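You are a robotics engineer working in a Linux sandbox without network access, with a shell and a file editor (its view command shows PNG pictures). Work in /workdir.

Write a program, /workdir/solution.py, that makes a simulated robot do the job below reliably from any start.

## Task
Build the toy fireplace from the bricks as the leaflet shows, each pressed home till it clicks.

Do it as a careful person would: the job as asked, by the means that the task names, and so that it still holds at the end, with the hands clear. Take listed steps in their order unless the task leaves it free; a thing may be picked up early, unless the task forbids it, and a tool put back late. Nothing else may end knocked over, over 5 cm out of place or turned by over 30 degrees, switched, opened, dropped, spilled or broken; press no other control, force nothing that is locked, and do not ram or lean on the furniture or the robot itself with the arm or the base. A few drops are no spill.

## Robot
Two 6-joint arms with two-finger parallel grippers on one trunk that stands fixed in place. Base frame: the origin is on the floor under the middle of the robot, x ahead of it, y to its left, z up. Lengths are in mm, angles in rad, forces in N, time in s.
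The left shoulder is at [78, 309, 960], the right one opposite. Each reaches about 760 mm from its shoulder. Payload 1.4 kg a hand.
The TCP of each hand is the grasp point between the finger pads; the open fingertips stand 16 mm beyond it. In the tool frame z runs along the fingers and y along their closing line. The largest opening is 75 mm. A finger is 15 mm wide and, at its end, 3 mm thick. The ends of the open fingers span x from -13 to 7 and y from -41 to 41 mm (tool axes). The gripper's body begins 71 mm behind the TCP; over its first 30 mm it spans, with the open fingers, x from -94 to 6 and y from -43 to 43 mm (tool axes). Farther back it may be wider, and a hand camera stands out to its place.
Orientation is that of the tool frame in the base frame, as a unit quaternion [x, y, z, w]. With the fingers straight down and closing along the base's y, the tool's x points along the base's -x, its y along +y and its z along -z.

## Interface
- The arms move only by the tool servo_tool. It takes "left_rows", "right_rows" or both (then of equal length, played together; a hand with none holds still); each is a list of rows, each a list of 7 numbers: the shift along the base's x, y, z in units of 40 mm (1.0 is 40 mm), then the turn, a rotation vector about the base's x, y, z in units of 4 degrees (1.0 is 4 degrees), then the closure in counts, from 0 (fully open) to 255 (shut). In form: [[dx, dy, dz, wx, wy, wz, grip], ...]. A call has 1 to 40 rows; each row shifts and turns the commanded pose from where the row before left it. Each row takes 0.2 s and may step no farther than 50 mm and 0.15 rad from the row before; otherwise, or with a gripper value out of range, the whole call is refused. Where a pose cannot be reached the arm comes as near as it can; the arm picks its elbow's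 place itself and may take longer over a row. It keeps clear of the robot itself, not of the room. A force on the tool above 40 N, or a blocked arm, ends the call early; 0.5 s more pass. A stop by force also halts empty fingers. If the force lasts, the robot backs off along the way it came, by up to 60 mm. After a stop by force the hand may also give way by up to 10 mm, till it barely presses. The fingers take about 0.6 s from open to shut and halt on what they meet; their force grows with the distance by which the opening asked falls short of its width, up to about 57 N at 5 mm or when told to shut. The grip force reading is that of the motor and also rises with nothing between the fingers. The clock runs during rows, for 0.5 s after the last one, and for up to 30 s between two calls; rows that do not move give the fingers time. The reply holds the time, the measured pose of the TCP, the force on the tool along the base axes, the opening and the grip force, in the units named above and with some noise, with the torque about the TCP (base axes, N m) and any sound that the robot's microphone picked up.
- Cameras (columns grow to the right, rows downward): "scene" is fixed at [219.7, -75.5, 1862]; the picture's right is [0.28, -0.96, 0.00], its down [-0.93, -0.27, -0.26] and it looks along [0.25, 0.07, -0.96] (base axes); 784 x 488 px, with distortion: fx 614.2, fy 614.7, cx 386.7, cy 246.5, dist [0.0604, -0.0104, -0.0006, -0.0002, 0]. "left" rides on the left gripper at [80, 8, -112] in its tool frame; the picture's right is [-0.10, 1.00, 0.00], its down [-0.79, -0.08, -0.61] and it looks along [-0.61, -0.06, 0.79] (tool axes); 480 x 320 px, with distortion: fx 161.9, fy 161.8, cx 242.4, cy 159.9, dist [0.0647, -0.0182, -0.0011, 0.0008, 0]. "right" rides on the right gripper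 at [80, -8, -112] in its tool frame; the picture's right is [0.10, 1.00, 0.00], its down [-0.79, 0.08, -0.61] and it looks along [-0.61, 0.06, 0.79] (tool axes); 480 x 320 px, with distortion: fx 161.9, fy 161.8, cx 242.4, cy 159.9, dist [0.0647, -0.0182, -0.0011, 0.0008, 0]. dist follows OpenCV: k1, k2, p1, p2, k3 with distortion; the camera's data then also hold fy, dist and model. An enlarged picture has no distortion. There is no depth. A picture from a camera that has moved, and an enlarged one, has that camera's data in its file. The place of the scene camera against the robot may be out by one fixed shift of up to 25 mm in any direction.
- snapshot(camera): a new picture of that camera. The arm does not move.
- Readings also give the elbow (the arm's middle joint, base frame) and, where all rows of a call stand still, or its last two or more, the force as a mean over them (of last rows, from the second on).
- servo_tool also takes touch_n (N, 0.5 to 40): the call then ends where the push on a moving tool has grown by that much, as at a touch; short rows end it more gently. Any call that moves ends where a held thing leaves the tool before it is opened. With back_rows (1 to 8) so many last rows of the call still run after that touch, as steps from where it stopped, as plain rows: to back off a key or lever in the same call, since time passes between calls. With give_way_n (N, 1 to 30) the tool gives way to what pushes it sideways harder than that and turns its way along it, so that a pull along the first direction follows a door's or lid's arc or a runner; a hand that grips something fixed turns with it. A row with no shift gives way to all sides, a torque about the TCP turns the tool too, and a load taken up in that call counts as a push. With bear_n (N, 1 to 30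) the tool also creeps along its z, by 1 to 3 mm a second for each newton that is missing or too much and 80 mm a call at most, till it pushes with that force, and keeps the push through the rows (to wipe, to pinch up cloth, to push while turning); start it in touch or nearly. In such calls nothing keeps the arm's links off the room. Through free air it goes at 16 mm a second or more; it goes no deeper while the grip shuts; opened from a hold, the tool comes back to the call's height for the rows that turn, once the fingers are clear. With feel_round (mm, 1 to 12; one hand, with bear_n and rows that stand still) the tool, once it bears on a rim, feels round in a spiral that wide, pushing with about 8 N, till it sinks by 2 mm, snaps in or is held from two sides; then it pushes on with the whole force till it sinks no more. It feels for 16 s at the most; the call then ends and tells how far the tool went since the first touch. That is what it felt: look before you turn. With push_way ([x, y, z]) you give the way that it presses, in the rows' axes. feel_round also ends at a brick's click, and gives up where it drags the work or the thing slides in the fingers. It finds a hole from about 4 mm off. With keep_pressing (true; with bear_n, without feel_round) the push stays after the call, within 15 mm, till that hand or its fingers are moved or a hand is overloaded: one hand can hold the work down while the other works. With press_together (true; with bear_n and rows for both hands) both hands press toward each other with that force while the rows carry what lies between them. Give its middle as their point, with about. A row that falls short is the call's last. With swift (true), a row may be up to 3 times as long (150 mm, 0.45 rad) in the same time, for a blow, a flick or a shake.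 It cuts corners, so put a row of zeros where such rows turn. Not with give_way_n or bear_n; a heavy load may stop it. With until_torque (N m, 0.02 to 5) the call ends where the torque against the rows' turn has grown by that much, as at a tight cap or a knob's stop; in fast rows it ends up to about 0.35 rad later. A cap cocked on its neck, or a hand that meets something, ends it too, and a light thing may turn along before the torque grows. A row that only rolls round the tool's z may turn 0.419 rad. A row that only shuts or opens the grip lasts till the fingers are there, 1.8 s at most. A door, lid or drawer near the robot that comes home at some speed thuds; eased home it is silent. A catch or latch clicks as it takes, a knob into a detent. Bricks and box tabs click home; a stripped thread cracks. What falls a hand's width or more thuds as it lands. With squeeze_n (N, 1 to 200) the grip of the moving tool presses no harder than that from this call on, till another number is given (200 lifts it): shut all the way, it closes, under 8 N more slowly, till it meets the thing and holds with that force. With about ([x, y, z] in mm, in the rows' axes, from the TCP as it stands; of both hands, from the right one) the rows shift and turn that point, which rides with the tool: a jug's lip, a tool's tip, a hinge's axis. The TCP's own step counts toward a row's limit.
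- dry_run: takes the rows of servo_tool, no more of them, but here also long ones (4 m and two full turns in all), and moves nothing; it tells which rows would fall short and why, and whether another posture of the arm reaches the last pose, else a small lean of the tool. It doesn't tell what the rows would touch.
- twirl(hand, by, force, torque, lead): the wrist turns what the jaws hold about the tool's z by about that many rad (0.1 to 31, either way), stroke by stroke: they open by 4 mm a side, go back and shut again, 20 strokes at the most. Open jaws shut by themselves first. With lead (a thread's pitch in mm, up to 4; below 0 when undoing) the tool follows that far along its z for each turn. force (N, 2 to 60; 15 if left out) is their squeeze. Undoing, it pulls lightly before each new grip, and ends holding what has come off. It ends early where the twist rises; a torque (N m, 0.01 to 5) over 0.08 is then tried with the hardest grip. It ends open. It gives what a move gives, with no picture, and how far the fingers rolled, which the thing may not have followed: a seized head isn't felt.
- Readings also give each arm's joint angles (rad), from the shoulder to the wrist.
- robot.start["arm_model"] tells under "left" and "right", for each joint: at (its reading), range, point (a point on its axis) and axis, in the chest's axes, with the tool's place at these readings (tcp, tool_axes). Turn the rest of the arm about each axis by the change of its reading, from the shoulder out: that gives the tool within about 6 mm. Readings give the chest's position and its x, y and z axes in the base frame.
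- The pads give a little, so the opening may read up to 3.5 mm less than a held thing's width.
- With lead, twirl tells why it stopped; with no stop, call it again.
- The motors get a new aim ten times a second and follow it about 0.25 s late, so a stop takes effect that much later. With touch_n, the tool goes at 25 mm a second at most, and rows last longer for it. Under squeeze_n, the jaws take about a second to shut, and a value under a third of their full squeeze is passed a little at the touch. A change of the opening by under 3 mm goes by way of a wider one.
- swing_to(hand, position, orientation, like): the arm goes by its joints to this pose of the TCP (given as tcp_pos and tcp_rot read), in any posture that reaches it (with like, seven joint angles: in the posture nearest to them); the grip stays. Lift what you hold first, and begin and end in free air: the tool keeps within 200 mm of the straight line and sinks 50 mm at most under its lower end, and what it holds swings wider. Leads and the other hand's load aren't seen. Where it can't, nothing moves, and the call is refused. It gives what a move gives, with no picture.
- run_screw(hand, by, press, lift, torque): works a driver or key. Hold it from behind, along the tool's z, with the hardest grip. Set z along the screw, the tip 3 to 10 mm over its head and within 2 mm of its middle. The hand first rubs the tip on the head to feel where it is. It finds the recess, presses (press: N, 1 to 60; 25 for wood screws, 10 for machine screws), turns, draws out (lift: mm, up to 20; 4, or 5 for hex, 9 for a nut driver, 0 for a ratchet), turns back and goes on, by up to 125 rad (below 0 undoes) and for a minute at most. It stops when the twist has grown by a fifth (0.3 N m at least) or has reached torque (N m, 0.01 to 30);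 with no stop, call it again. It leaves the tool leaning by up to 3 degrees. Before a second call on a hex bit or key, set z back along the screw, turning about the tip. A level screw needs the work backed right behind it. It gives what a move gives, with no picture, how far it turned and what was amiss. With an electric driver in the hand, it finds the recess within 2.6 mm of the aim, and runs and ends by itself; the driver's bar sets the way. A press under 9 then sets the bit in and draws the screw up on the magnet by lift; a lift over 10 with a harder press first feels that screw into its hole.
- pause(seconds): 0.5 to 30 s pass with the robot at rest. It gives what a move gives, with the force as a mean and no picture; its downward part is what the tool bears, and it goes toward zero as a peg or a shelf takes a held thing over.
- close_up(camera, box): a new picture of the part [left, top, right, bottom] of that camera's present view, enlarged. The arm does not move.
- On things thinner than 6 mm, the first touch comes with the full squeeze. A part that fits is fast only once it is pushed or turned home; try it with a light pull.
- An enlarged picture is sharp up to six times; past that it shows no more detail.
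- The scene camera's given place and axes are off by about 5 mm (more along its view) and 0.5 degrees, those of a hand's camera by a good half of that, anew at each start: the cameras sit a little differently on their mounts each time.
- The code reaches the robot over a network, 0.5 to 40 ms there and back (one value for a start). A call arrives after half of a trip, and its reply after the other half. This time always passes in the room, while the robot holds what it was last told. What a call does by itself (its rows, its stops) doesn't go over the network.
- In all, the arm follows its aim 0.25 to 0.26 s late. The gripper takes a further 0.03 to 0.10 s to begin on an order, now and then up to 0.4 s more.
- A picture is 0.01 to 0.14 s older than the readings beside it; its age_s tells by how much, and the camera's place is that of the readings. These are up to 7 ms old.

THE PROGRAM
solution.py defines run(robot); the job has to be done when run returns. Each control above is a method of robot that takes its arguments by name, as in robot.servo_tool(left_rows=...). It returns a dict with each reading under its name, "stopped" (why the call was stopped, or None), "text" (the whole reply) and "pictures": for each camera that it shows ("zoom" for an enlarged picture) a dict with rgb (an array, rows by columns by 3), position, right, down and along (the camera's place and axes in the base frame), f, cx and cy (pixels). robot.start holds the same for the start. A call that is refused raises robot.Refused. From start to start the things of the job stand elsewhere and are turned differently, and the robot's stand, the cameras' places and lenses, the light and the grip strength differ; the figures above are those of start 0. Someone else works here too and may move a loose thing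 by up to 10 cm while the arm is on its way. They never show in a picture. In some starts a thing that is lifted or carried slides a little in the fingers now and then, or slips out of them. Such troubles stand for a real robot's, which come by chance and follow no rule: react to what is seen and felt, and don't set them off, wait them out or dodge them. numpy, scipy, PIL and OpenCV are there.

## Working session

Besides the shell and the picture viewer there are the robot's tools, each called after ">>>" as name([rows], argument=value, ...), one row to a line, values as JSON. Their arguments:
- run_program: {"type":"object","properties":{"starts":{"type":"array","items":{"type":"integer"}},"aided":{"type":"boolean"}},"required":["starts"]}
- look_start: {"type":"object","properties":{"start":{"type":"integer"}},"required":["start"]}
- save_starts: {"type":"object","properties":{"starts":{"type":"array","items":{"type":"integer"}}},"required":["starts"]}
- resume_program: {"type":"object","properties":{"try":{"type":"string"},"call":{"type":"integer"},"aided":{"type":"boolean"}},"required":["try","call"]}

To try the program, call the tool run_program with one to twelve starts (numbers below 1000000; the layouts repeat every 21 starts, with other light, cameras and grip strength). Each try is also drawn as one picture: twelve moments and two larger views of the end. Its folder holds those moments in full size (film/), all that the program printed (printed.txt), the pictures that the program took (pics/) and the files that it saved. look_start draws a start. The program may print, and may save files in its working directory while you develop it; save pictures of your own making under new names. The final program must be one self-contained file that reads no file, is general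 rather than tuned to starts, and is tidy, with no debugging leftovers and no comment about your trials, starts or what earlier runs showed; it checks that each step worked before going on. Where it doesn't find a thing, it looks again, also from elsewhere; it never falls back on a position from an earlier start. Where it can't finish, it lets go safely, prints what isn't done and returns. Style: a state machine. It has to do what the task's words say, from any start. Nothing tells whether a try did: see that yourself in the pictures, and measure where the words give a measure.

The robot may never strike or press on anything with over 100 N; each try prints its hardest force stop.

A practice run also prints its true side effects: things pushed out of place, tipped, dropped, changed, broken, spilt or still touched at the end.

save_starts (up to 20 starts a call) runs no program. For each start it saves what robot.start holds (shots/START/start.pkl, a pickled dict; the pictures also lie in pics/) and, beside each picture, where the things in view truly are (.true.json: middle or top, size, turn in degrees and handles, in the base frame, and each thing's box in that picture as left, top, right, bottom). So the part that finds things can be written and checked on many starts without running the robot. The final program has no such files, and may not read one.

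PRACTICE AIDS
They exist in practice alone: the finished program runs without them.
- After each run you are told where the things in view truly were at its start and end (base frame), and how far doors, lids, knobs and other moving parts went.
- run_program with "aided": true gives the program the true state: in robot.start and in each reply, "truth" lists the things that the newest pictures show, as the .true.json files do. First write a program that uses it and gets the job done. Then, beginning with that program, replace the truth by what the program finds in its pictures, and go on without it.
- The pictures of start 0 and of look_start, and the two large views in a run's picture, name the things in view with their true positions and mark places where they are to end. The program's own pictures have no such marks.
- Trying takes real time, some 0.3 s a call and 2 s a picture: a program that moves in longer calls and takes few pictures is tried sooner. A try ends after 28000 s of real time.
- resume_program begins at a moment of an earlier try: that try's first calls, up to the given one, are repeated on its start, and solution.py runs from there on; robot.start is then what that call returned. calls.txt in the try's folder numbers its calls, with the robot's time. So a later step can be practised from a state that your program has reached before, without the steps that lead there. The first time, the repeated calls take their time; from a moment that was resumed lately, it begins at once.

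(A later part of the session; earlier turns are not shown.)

>>> run_program(starts=[6,8,26,38,27,29], aided=true)

```text
start 6: the program ran to its end; ended at 967 s after 654 calls; force stops 0; side effects: none; picture: runs/021_start6/film.png
truly, at the start (base frame, mm): green base plate middle [483.0, -186.0, 745.0], turned -92.0 degrees; black one-by-four brick middle [426.0, -22.0, 752.0], turned 95.0 degrees; black one-by-four brick middle [512.0, -345.0, 752.0], turned 8.0 degrees; orange two-by-two sloped brick middle [323.0, -244.0, 752.0], turned 98.0 degrees; beige two-by-three building plate middle [338.0, -46.0, 745.0], turned 178.0 degrees; beige two-by-three building plate middle [491.0, -473.0, 745.0], turned -122.0 degrees; red two-by-two brick middle [405.0, 330.0, 752.0], turned -64.0 degrees; red two-by-two brick middle [454.0, 108.0, 752.0], turned 18.0 degrees; red two-by-two brick middle [555.0, 126.0, 752.0], turned 76.0 degrees; red two-by-two brick middle [308.0, -299.0, 752.0], turned -144.0 degrees; white two-by-six arch brick middle [380.0, -336.0, 752.0], turned 70.0 degrees; white one-by-two brick middle [585.0, -302.0, 752.0], turned -4.0 degrees; white one-by-two brick middle [558.0, -64.0, 752.0], turned 147.0 degrees; brown two-by-four building plate middle [590.0, -151.0, 745.0], turned 83.0 degrees; brown two-by-four building plate middle [369.0, 133.0, 745.0], turned -23.0 degrees; grey two-by-two sloped brick middle [427.0, -481.0, 752.0], turned -12.0 degrees
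truly, at the end (base frame, mm): green base plate middle [479.0, -182.0, 745.0], turned -95.0 degrees; black one-by-four brick middle [519.0, -186.0, 758.0], turned -95.0 degrees; black one-by-four brick middle [519.0, -186.0, 777.0], turned -95.0 degrees; orange two-by-two sloped brick middle [495.0, -184.0, 758.0], turned 175.0 degrees; beige two-by-three building plate middle [465.0, -157.0, 752.0], turned 85.0 degrees; beige two-by-three building plate middle [461.0, -205.0, 752.0], turned 85.0 degrees; red two-by-two brick middle [499.0, -136.0, 777.0], turned 86.0 degrees; red two-by-two brick middle [491.0, -231.0, 758.0], turned -5.0 degrees; red two-by-two brick middle [491.0, -231.0, 777.0], turned -5.0 degrees; red two-by-two brick middle [499.0, -136.0, 758.0], turned -5.0 degrees; white two-by-six arch brick middle [495.0, -184.0, 797.0], turned 85.0 degrees; white one-by-two brick middle [499.0, -128.0, 797.0], turned 175.0 degrees; white one-by-two brick middle [490.0, -239.0, 797.0], turned 176.0 degrees; brown two-by-four building plate middle [497.0, -152.0, 809.0], turned -95.0 degrees; brown two-by-four building plate middle [492.0, -215.0, 809.0], turned 85.0 degrees; grey two-by-two sloped brick middle [493.0, -200.0, 822.0], turned -95.0 degrees
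built 19 latched 19 finished True calls 654 real 1160

start 8: the program ran to its end; ended at 936 s after 647 calls; force stops 0; side effects: none; picture: runs/021_start8/film.png
truly, at the start (base frame, mm): green base plate middle [391.0, -15.0, 745.0], turned -90.0 degrees; black one-by-four brick middle [363.0, 436.0, 752.0], turned 23.0 degrees; black one-by-four brick middle [397.0, -333.0, 752.0], turned 27.0 degrees; orange two-by-two sloped brick middle [295.0, -110.0, 752.0], turned -78.0 degrees; beige two-by-three building plate middle [485.0, 27.0, 745.0], turned 25.0 degrees; beige two-by-three building plate middle [486.0, -153.0, 745.0], turned -83.0 degrees; red two-by-two brick middle [348.0, 254.0, 752.0], turned 29.0 degrees; red two-by-two brick middle [519.0, 261.0, 752.0], turned 8.0 degrees; red two-by-two brick middle [565.0, 341.0, 752.0], turned 68.0 degrees; red two-by-two brick middle [234.0, -114.0, 752.0], turned 107.0 degrees; white two-by-six arch brick middle [360.0, -251.0, 752.0], turned 152.0 degrees; white one-by-two brick middle [507.0, -387.0, 752.0], turned -102.0 degrees; white one-by-two brick middle [499.0, 130.0, 752.0], turned 159.0 degrees; brown two-by-four building plate middle [412.0, 136.0, 745.0], turned -68.0 degrees; brown two-by-four building plate middle [249.0, 159.0, 745.0], turned -48.0 degrees; grey two-by-two sloped brick middle [244.0, -294.0, 752.0], turned -84.0 degrees
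truly, at the end (base frame, mm): green base plate middle [369.0, -18.0, 745.0], turned -90.0 degrees; black one-by-four brick middle [329.0, -18.0, 758.0], turned -90.0 degrees; black one-by-four brick middle [330.0, -17.0, 777.0], turned 90.0 degrees; orange two-by-two sloped brick middle [353.0, -18.0, 758.0], turned 0.0 degrees; beige two-by-three building plate middle [386.0, 6.0, 752.0], turned -90.0 degrees; beige two-by-three building plate middle [385.0, -42.0, 752.0], turned -90.0 degrees; red two-by-two brick middle [354.0, 30.0, 758.0], turned 90.0 degrees; red two-by-two brick middle [353.0, -66.0, 758.0], turned 0.0 degrees; red two-by-two brick middle [354.0, 30.0, 777.0], turned 90.0 degrees; red two-by-two brick middle [353.0, -66.0, 777.0], turned 180.0 degrees; white two-by-six arch brick middle [353.0, -18.0, 796.0], turned -90.0 degrees; white one-by-two brick middle [353.0, -74.0, 796.0], turned 180.0 degrees; white one-by-two brick middle [354.0, 38.0, 797.0], turned 180.0 degrees; brown two-by-four building plate middle [353.0, -50.0, 809.0], turned -90.0 degrees; brown two-by-four building plate middle [353.0, 14.0, 809.0], turned -90.0 degrees; grey two-by-two sloped brick middle [353.0, -34.0, 822.0], turned -90.0 degrees
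built 19 latched 19 finished True calls 647 real 1134

start 26: the program ran to its end; ended at 1232 s after 819 calls; force stops 0; side effects: none; picture: runs/021_start26/film.png
truly, at the start (base frame, mm): green base plate middle [546.0, -180.0, 745.0], turned 179.0 degrees; black one-by-four brick middle [512.0, -26.0, 752.0], turned -137.0 degrees; black one-by-four brick middle [655.0, -325.0, 752.0], turned -157.0 degrees; orange two-by-two sloped brick middle [368.0, -305.0, 752.0], turned -64.0 degrees; beige two-by-three building plate middle [577.0, 155.0, 745.0], turned 118.0 degrees; beige two-by-three building plate middle [428.0, -44.0, 745.0], turned -31.0 degrees; red two-by-two brick middle [594.0, -85.0, 752.0], turned 62.0 degrees; red two-by-two brick middle [632.0, 59.0, 752.0], turned -13.0 degrees; red two-by-two brick middle [440.0, 269.0, 752.0], turned 121.0 degrees; red two-by-two brick middle [507.0, -277.0, 752.0], turned 15.0 degrees; white two-by-six arch brick middle [575.0, -443.0, 752.0], turned 61.0 degrees; white one-by-two brick middle [659.0, -271.0, 752.0], turned -131.0 degrees; white one-by-two brick middle [474.0, 67.0, 752.0], turned -30.0 degrees; brown two-by-four building plate middle [455.0, 143.0, 745.0], turned -151.0 degrees; brown two-by-four building plate middle [631.0, 255.0, 745.0], turned 122.0 degrees; grey two-by-two sloped brick middle [421.0, -588.0, 752.0], turned -14.0 degrees
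truly, at the end (base frame, mm): green base plate middle [469.0, -207.0, 745.0], turned 178.0 degrees; black one-by-four brick middle [467.0, -247.0, 758.0], turned 178.0 degrees; black one-by-four brick middle [467.0, -247.0, 777.0], turned 178.0 degrees; orange two-by-two sloped brick middle [468.0, -223.0, 758.0], turned 88.0 degrees; beige two-by-three building plate middle [493.0, -192.0, 752.0], turned -2.0 degrees; beige two-by-three building plate middle [445.0, -191.0, 752.0], turned 178.0 degrees; red two-by-two brick middle [516.0, -225.0, 777.0], turned -2.0 degrees; red two-by-two brick middle [420.0, -222.0, 777.0], turned -92.0 degrees; red two-by-two brick middle [420.0, -222.0, 758.0], turned -92.0 degrees; red two-by-two brick middle [516.0, -225.0, 758.0], turned 178.0 degrees; white two-by-six arch brick middle [468.0, -223.0, 797.0], turned 178.0 degrees; white one-by-two brick middle [524.0, -225.0, 796.0], turned -92.0 degrees; white one-by-two brick middle [412.0, -222.0, 797.0], turned -92.0 degrees; brown two-by-four building plate middle [500.0, -224.0, 809.0], turned -2.0 degrees; brown two-by-four building plate middle [436.0, -222.0, 809.0], turned -2.0 degrees; grey two-by-two sloped brick middle [484.0, -224.0, 822.0], turned -2.0 degrees
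built 19 latched 19 finished True calls 819 real 1460

start 38: the program ran to its end; ended at 1146 s after 770 calls; force stops 0; side effects: none; picture: runs/021_start38/film.png
truly, at the start (base frame, mm): green base plate middle [531.0, -120.0, 745.0], turned -89.0 degrees; black one-by-four brick middle [607.0, 83.0, 752.0], turned 88.0 degrees; black one-by-four brick middle [411.0, -502.0, 752.0], turned -81.0 degrees; orange two-by-two sloped brick middle [461.0, -319.0, 752.0], turned 139.0 degrees; beige two-by-three building plate middle [392.0, 70.0, 745.0], turned -95.0 degrees; beige two-by-three building plate middle [371.0, -419.0, 745.0], turned 155.0 degrees; red two-by-two brick middle [452.0, 227.0, 752.0], turned 135.0 degrees; red two-by-two brick middle [603.0, -3.0, 752.0], turned 28.0 degrees; red two-by-two brick middle [421.0, -89.0, 752.0], turned -10.0 degrees; red two-by-two brick middle [639.0, -181.0, 752.0], turned -70.0 degrees; white two-by-six arch brick middle [637.0, -295.0, 752.0], turned 161.0 degrees; white one-by-two brick middle [615.0, -453.0, 752.0], turned 167.0 degrees; white one-by-two brick middle [448.0, -35.0, 752.0], turned -162.0 degrees; brown two-by-four building plate middle [609.0, 315.0, 745.0], turned -96.0 degrees; brown two-by-four building plate middle [510.0, 100.0, 745.0], turned -146.0 degrees; grey two-by-two sloped brick middle [459.0, -545.0, 752.0], turned -178.0 degrees
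truly, at the end (base frame, mm): green base plate middle [492.0, -186.0, 745.0], turned -90.0 degrees; black one-by-four brick middle [532.0, -187.0, 777.0], turned 90.0 degrees; black one-by-four brick middle [532.0, -186.0, 758.0], turned -90.0 degrees; orange two-by-two sloped brick middle [508.0, -186.0, 758.0], turned 180.0 degrees; beige two-by-three building plate middle [476.0, -210.0, 752.0], turned -90.0 degrees; beige two-by-three building plate middle [476.0, -162.0, 752.0], turned -90.0 degrees; red two-by-two brick middle [508.0, -234.0, 758.0], turned 180.0 degrees; red two-by-two brick middle [508.0, -234.0, 777.0], turned -90.0 degrees; red two-by-two brick middle [508.0, -138.0, 758.0], turned 0.0 degrees; red two-by-two brick middle [508.0, -138.0, 777.0], turned -90.0 degrees; white two-by-six arch brick middle [508.0, -186.0, 797.0], turned 90.0 degrees; white one-by-two brick middle [508.0, -242.0, 797.0], turned 0.0 degrees; white one-by-two brick middle [508.0, -130.0, 797.0], turned 0.0 degrees; brown two-by-four building plate middle [508.0, -218.0, 809.0], turned -90.0 degrees; brown two-by-four building plate middle [508.0, -154.0, 809.0], turned 90.0 degrees; grey two-by-two sloped brick middle [508.0, -202.0, 822.0], turned -90.0 degrees
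built 19 latched 19 finished True calls 770 real 1326

start 27: the program ran to its end; ended at 692 s after 478 calls; force stops 0; side effects: none; picture: runs/021_start27/film.png
truly, at the start (base frame, mm): green base plate middle [483.0, -186.0, 745.0], turned -92.0 degrees; black one-by-four brick middle [426.0, -22.0, 752.0], turned 95.0 degrees; black one-by-four brick middle [512.0, -345.0, 752.0], turned 8.0 degrees; orange two-by-two sloped brick middle [323.0, -244.0, 752.0], turned 98.0 degrees; beige two-by-three building plate middle [338.0, -46.0, 745.0], turned 178.0 degrees; beige two-by-three building plate middle [491.0, -473.0, 745.0], turned -122.0 degrees; red two-by-two brick middle [405.0, 330.0, 752.0], turned -64.0 degrees; red two-by-two brick middle [454.0, 108.0, 752.0], turned 18.0 degrees; red two-by-two brick middle [555.0, 126.0, 752.0], turned 76.0 degrees; red two-by-two brick middle [308.0, -299.0, 752.0], turned -144.0 degrees; white two-by-six arch brick middle [380.0, -336.0, 752.0], turned 70.0 degrees; white one-by-two brick middle [585.0, -302.0, 752.0], turned -4.0 degrees; white one-by-two brick middle [558.0, -64.0, 752.0], turned 147.0 degrees; brown two-by-four building plate middle [590.0, -151.0, 745.0], turned 83.0 degrees; brown two-by-four building plate middle [369.0, 133.0, 745.0], turned -23.0 degrees; grey two-by-two sloped brick middle [427.0, -481.0, 752.0], turned -12.0 degrees
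truly, at the end (base frame, mm): green base plate middle [488.0, -179.0, 745.0], turned -93.0 degrees; black one-by-four brick middle [528.0, -181.0, 758.0], turned -93.0 degrees; black one-by-four brick middle [528.0, -181.0, 777.0], turned -93.0 degrees; orange two-by-two sloped brick middle [504.0, -180.0, 758.0], turned 177.0 degrees; beige two-by-three building plate middle [473.0, -154.0, 752.0], turned 87.0 degrees; beige two-by-three building plate middle [470.0, -202.0, 752.0], turned 87.0 degrees; red two-by-two brick middle [506.0, -132.0, 777.0], turned -3.0 degrees; red two-by-two brick middle [501.0, -228.0, 758.0], turned -3.0 degrees; red two-by-two brick middle [501.0, -228.0, 777.0], turned -93.0 degrees; red two-by-two brick middle [506.0, -132.0, 758.0], turned -3.0 degrees; white two-by-six arch brick middle [380.0, -336.0, 752.0], turned 70.0 degrees; white one-by-two brick middle [635.0, -244.0, 757.0], turned -6.0 degrees; white one-by-two brick middle [558.0, -64.0, 752.0], turned 147.0 degrees; brown two-by-four building plate middle [594.0, -415.0, 745.0], turned -74.0 degrees; brown two-by-four building plate middle [369.0, 133.0, 745.0], turned -23.0 degrees; grey two-by-two sloped brick middle [427.0, -481.0, 752.0], turned -12.0 degrees
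built 9 latched 9 finished False calls 478 real 796

start 29: the program ran to its end; ended at 219 s after 199 calls; force stops 0; side effects: none; picture: runs/021_start29/film.png
truly, at the start (base frame, mm): green base plate middle [391.0, -15.0, 745.0], turned -90.0 degrees; black one-by-four brick middle [363.0, 436.0, 752.0], turned 23.0 degrees; black one-by-four brick middle [397.0, -333.0, 752.0], turned 27.0 degrees; orange two-by-two sloped brick middle [295.0, -110.0, 752.0], turned -78.0 degrees; beige two-by-three building plate middle [485.0, 27.0, 745.0], turned 25.0 degrees; beige two-by-three building plate middle [486.0, -153.0, 745.0], turned -83.0 degrees; red two-by-two brick middle [348.0, 254.0, 752.0], turned 29.0 degrees; red two-by-two brick middle [519.0, 261.0, 752.0], turned 8.0 degrees; red two-by-two brick middle [565.0, 341.0, 752.0], turned 68.0 degrees; red two-by-two brick middle [234.0, -114.0, 752.0], turned 107.0 degrees; white two-by-six arch brick middle [360.0, -251.0, 752.0], turned 152.0 degrees; white one-by-two brick middle [507.0, -387.0, 752.0], turned -102.0 degrees; white one-by-two brick middle [499.0, 130.0, 752.0], turned 159.0 degrees; brown two-by-four building plate middle [412.0, 136.0, 745.0], turned -68.0 degrees; brown two-by-four building plate middle [249.0, 159.0, 745.0], turned -48.0 degrees; grey two-by-two sloped brick middle [244.0, -294.0, 752.0], turned -84.0 degrees
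truly, at the end (base frame, mm): green base plate middle [391.0, -15.0, 745.0], turned -90.0 degrees; black one-by-four brick middle [363.0, 436.0, 752.0], turned 23.0 degrees; black one-by-four brick middle [397.0, -333.0, 752.0], turned 27.0 degrees; orange two-by-two sloped brick middle [295.0, -110.0, 752.0], turned -78.0 degrees; beige two-by-three building plate middle [485.0, 27.0, 745.0], turned 25.0 degrees; beige two-by-three building plate middle [486.0, -153.0, 745.0], turned -83.0 degrees; red two-by-two brick middle [348.0, 254.0, 752.0], turned 29.0 degrees; red two-by-two brick middle [519.0, 261.0, 752.0], turned 8.0 degrees; red two-by-two brick middle [565.0, 341.0, 752.0], turned 68.0 degrees; red two-by-two brick middle [234.0, -114.0, 752.0], turned 107.0 degrees; white two-by-six arch brick middle [360.0, -251.0, 752.0], turned 152.0 degrees; white one-by-two brick middle [507.0, -387.0, 752.0], turned -102.0 degrees; white one-by-two brick middle [499.0, 130.0, 752.0], turned 159.0 degrees; brown two-by-four building plate middle [412.0, 136.0, 745.0], turned -68.0 degrees; brown two-by-four building plate middle [249.0, 159.0, 745.0], turned -48.0 degrees; grey two-by-two sloped brick middle [244.0, -294.0, 752.0], turned -84.0 degrees
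built 0 latched 0 finished False calls 199 real 245
```

```bash
cd /workdir; ./st.py 021; cat runs/021_start29/log.txt | head -60
```

```text
021_start26 gre~:D whi~:K bla:nnP bla~: bla:nnP ora:pR bei:|P bei~: bei:|nP red:OpOR red~: red:P red~: red:pnnnnpP red~: red:P whi:P whi:P whi~: whi:P bro~: bro:nP bro~: bro:P gre~: gre:nnP gre:pR gre:P yel:P yel~: yel:nP
      818 !! The fireplace is built.
021_start27 bro~: bla:P bla:P ora:nP bei:nn|P bei:|P red:P red:P red~: red:P red~: red:P whi:!
      393 !! CARRY: stopped in row 10 (right hand): the held thing left the tool; the commanded pose is now the measured one
021_start29 
021_start38 gre~:D bla:P bla~: bla:nP ora:P bei:|P bei:|nP red:P red~: red:P red:nnPO|P red~: red:nP whi:nnP whi~: whi:P whi~: whi:P bro~: bro:P bro~: bro:P gre:pOr| gre:nnpR yel:npnnpnP gre:P yel~: yel:nn
      769 !! The fireplace is built.
021_start6 bro~: bla:nP bla:nP ora:P bei:|P bei:|P red:nP red:P red~: red:pnnP red~: red:P whi:P whi:nP whi:P bro:nnP bro:nP gre:P gre:OpOr|P gre:P yel:P yel~: yel:P
      653 !! The fireplace is built.
021_start8 bla:P bla:P ora:!P gre~:! bei:n|P bei:n|P red:P red:nP red:nnP red:nP whi:nP whi:nP whi~: whi:P bro:P bro:P gre:nP gre:PO| gre:nP yel:P yel:P
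      156 !! SEAT: something is under the orange sloped brick
      178 !! PICK: the grey 2x2 brick is not where it was
      646 !! The fireplace is built.
9 FIND_PLATE -> CALIBRATE
40 CALIBRATE -> SURVEY
  base [378.7 -18.5 742.5 0.0 0.0 90.3]
     44 id [532 143]
     45 id [560 346] ('red 2x2 brick', '[555.4 342.7 742.5 158.0]')
     49 id [493 123] ('white 1x2 brick', '[489.2 127.2 742.5 -20.7]')
     50 id [530 146]
     51 id [514 256] ('red 2x2 brick', '[509.2 257.5 742.5 8.0]')
     55 id [292 20] ('grey 2x2 brick', '[289.8 21.1 742.5 21.8]')
     56 id [405 136] ('brown 2x4 plate', '[404.1 133.5 742.5 112.0]')
     57 id [242 159] ('brown 2x4 plate', '[239.7 156.6 742.5 -47.3]')
     58 id [526 140]
     59 id [344 253] ('red 2x2 brick', '[340.0 252.2 742.5 -61.1]')
     60 id [270 291] ('yellow round brick', '[266.4 292.1 742.5 -0.0]')
     61 id [378 367] ('yellow round brick', '[374.2 365.8 742.5 -0.0]')
     62 id [358 441] ('black 1x4 brick', '[353.5 436.4 742.5 23.1]')
     66 id [477 -158] ('beige 2x3 plate', '[475.0 -156.5 742.5 -82.8]')
     67 id [227 -121] ('red 2x2 brick', '[223.6 -118.5 742.5 -72.8]')
     68 id [287 -113] ('orange sloped brick', '[284.9 -113.3 742.5 -78.3]')
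     69 id [470 21]
     70 id [532 144]
     81 id [355 -407] ('grey sloped brick', '[353.4 -404.3 742.5 0.2]')
     82 id [502 -393] ('white 1x2 brick', '[494.9 -393.2 742.5 77.9]')
     83 id [390 -338] ('black 1x4 brick', '[383.9 -338.8 742.5 26.6]')
     84 id [351 -255] ('white arch', '[346.3 -257.0 742.5 -28.3]')
     85 id [234 -281]
     89 id [476 24] ('beige 2x3 plate', '[474.7 23.8 742.5 -154.7]')
89 SURVEY -> CHOOSE
  loose 18 missing ['grey sloped brick'] doubts ['[532 143]', '[235 -299]', '[499 222]']
89 CHOOSE -> SEARCH
     94 id [530 144]
     103 id [704 192]
103 SEARCH -> SURVEY
  loose 18 missing ['grey sloped brick'] doubts []
     110 id [531 147]
     111 id [704 195]
     115 id [356 459]
     119 id [526 293]
     130 id [234 -282]
133 SURVEY -> CHOOSE
  loose 18 missing ['grey sloped brick'] doubts ['[531 147]', '[704 195]', '[235 -298]', '[526 293]', '[492 224]']
133 CHOOSE -> SEARCH
     138 id [530 143]
     142 id [532 143]
     147 id [245 -285]
     152 id [703 193]
     156 id [533 143]
156 SEARCH -> SURVEY
  loose 18 missing ['grey sloped brick'] doubts []
     166 id [356 459]
     170 id [537 149]
     171 id [526 293]
184 SURVEY -> CHOOSE
  loose 18 missing ['grey sloped brick'] doubts ['[236 -298]', '[537 149]', '[526 293]', '[499 221]']
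184 CHOOSE -> SEARCH
     195 id [531 142]
199 SEARCH -> SURVEY
  loose 18 missing ['grey sloped brick'] doubts []
```

```bash
cd /workdir && tail -80 runs/021_start27/log.txt
```

```text
    303 gauge [0.81 0.86 0.88] [0.02 -0.02 0.25] [-0.2 -0.0 -0.2] F -1 [475.6 -181.6 740.0] -93.8
303 CHECK -> CHOOSE
303 CHOOSE -> PICK
===== 7 red 2x2 brick left spin 0 tilt 10 [0.0 0.0 8.7] [397 328 25] [400 -40 30]
    306 sight [0.91] [-2.5 -1.2 35.6 -0.3 -0.0 0.4] z -2.6
    308 sight [0.90] [-0.9 -1.5 18.4 -0.2 -0.0 0.3] z -2.3
    310 sight [0.90] [0.3 0.6 0.2 0.1 -0.0 0.2] z -1.9
312 PICK -> SET_DOWN
    314 hand [0.82] [0.1 -0.1 0.2 0.2 -0.1 -0.1] w 30.5
    318 sight [0.93] [1.5 -0.7 28.0 -0.2 -0.0 0.0] z -0.6
318 SET_DOWN -> CHOOSE
318 CHOOSE -> PICK
===== 7 red 2x2 brick right spin 0 tilt 0 [0.0 0.0 7.5] [401 -40 30] GOAL
    321 sight [0.91] [2.0 0.5 31.3 0.1 -0.2 0.1] z 0.1
    323 sight [0.91] [-0.1 0.3 20.5 0.1 -0.3 0.2] z 0.2
    325 sight [0.91] [0.3 -0.1 0.7 -0.2 0.2 -0.4] z 0.5
327 PICK -> CARRY
    329 hand [0.77] [-0.7 -0.0 -0.4 0.1 -0.1 0.4] w 30.5
    330 model [0.82] [476.8 -181.8 739.8] -94.0
    333 gauge [0.83 0.82] [1.13 -2.37 11.58] [0.1 -0.1 0.0] F 1 [476.8 -181.5 739.3] -94.0 H [-0.7 -0.1 -0.3 -0.0 -0.2 0.3]
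333 CARRY -> SEAT
    335 gauge [0.84 0.81] [1.14 -1.50 6.73] [-0.0 -0.2 0.1] F 1 [476.7 -181.6 739.6] -94.0 H [-0.7 -0.0 -0.3 -0.0 -0.2 0.3]
    337 gauge [0.84 0.81] [-0.25 0.16 2.90] [-0.0 -0.1 0.1] F 5 [476.5 -181.3 738.6] -94.1 H [-0.8 0.0 -0.1 0.1 -0.2 0.3]
    338 push 8 ['click']
341 SEAT -> CHECK
    342 gauge [0.84 0.82 0.85] [0.56 0.25 0.58] [0.2 -0.8 0.2] F -1 [477.0 -181.6 739.9] -94.0
342 CHECK -> CHOOSE
342 CHOOSE -> PICK
===== 8 red 2x2 brick left spin 0 tilt 20 [0.0 0.0 9.9] [550 127 -15] [400 -40 -120]
    345 sight [0.93] [0.9 3.9 33.8 -0.2 -0.1 0.3] z -1.7
    347 sight [0.92] [1.9 2.9 19.0 -0.2 -0.2 0.1] z -1.8
    349 sight [0.90] [-0.5 -0.4 16.4 0.1 -0.1 -0.1] z -1.4
    351 sight [0.87] [-0.0 -0.4 0.9 0.1 -0.1 0.0] z -1.6
353 PICK -> SET_DOWN
    355 hand [0.80] [-0.1 -0.1 -0.5 0.1 0.3 -0.1] w 30.3
    359 sight [0.80] [0.4 0.8 29.9 -0.2 -0.1 -0.1] z 0.0
359 SET_DOWN -> CHOOSE
359 CHOOSE -> PICK
===== 8 red 2x2 brick right spin 0 tilt 0 [0.0 0.0 7.5] [401 -41 -30] GOAL
    362 sight [0.89] [-1.0 -1.5 34.0 0.3 0.3 -0.0] z -0.1
    364 sight [0.91] [0.8 -0.1 18.9 0.0 0.1 -0.1] z 0.2
    366 sight [0.91] [0.5 -0.2 -0.6 -0.0 0.1 -0.1] z 0.7
368 PICK -> CARRY
    370 hand [0.85] [-0.4 0.3 2.7 0.2 0.2 -0.4] w 30.7
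    371 model [0.80] [475.9 -183.6 739.1] -94.1
    373 gauge [0.83 0.86] [-1.21 -2.24 10.28] [-0.3 0.3 -0.3] F 1 [475.5 -183.6 739.2] -94.0 H [-0.5 0.2 2.8 0.2 0.3 -0.4]
373 CARRY -> SEAT
    375 gauge [0.83 0.87] [-0.35 -1.05 5.59] [-0.0 0.1 -0.2] F 1 [475.7 -183.5 739.3] -94.0 H [-0.5 0.2 2.8 0.2 0.3 -0.4]
    377 gauge [0.83 0.85] [0.36 0.28 2.87] [-0.1 -0.1 0.1] F 4 [475.2 -183.3 738.7] -93.9 H [-0.5 0.3 2.8 0.3 0.3 -0.4]
    378 push 9 ['click']
381 SEAT -> CHECK
    382 gauge [0.83 0.85 0.88] [-0.48 0.31 0.52] [0.5 0.8 0.1] F -2 [475.5 -183.5 739.4] -93.9
382 CHECK -> CHOOSE
382 CHOOSE -> PICK
===== 9 white 1x2 brick right spin 90 tilt 0 [-0.0 -3.5 7.5] [577 -306 175] GOAL
    384 sight [0.73] [-3.4 -1.7 32.3 -0.0 0.1 0.1] z 0.1
    386 sight [0.74] [0.6 -2.0 18.5 -0.0 -0.1 -0.1] z 0.3
    388 sight [0.74] [-1.0 -1.0 1.9 -0.0 0.1 0.0] z -0.1
    390 sight [0.73] [-1.1 0.0 0.5 -0.0 0.1 0.3] z -0.3
392 PICK -> CARRY
    play 393 right ['stopped in row 10 (right hand): the held thing left the tool; the commanded pose is now the measured one']
393 CARRY -> None
!! CARRY: stopped in row 10 (right hand): the held thing left the tool; the commanded pose is now the measured one
396 RECOVER -> CHOOSE
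396 CHOOSE -> SEARCH
     400 id [622 -298]
     412 id [616 -241]
     423 id [712 108]
427 SEARCH -> SURVEY
  loose 9 missing ['white 1x2 brick'] doubts []
     447 id [697 114]
     454 id [373 -280]
454 SURVEY -> CHOOSE
  loose 9 missing ['white 1x2 brick'] doubts ['[566 -376]', '[697 114]', '[342 -126]', '[424 -81]', '[405 -453]', '[373 -280]']
454 CHOOSE -> SEARCH
     472 id [713 108]
     477 id [625 -298]
     478 id [615 -249]
478 SEARCH -> SURVEY
  loose 9 missing ['white 1x2 brick'] doubts []
```

```bash
cd /workdir && cat pics.py dev.py; ./py pics.py 021_start29 85 130 147 94 && cp tmp/a.png tmp/b.png; ./py pics.py 021_start27 400 412 477 478
```

```text
import sys; sys.path.insert(0,'/workdir')
from dev import *
st,L=load(sys.argv[1])
sheet([label(cv2.resize(getpic(L[int(n)-1][2]).rgb[:,:,::-1],(600,400)),n) for n in sys.argv[2:]],3)
import sys; sys.path.insert(0,'/workdir')
from lib import *
import lib
import pickle,time,types,json,glob,os
exec(open('/workdir/exp/rec.py').read())
def load(run):
    st,L=pickle.load(open(f'/workdir/runs/{run}/log.pkl','rb'))
    fs=sorted([f for f in glob.glob(f'/workdir/runs/{run}/pics/*.png') if not os.path.basename(f).startswith('000')],key=lambda f:int(os.path.basename(f).split('_')[0]))
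    i=0
    for n,k,r in L:
        for c,p in (r.get('pictures') or {}).items():
            p['file']=fs[i] if i<len(fs) else None; i+=1
    if i!=len(fs): print('pictures',i,'files',len(fs))
    return st,L
def getpic(r):
    p=list(r['pictures'].values())[0]
    return Picture(dict(p,rgb=cv2.imread(p['file'])[:,:,::-1]))
def survey(run):
    st,L=load(run); o=pickle.load(open(f'/workdir/runs/{run}/out.pkl','rb'))
    A={h:Arm(types.SimpleNamespace(start=st),h,[]) for h in ('left','right')}
    for h,a in A.items(): a.errors,a.eye=o['arms'][h]; a.width=46
    V=[]
    for d in o['pics']:
        p=getpic(L[d['call']][2]); a=A[d['side']]; V.append((d,p,a.camera_at(p.read@inv(a.mount)),a.screens()))
    return A,o['B'],V,st
def ids(run):
    st,L=load(run); S,I=pickle.load(open(f'/workdir/runs/{run}/snap.pkl','rb'))
    return {n:(getpic(L[n-1][2]),cam,[Solid(*s) for s in sc],col,place) for n,cam,sc,col,place in I}
def sheet(ims,cols,name='a'):
    ims=list(ims)
    while len(ims)%cols: ims.append(ims[0]*0)
    cv2.imwrite(f'/workdir/tmp/{name}.png',np.vstack([np.hstack(ims[i:i+cols]) for i in range(0,len(ims),cols)]))
def label(im,t): im=np.ascontiguousarray(im); cv2.putText(im,t,(3,14),0,.5,(0,255,255),1); return im
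```

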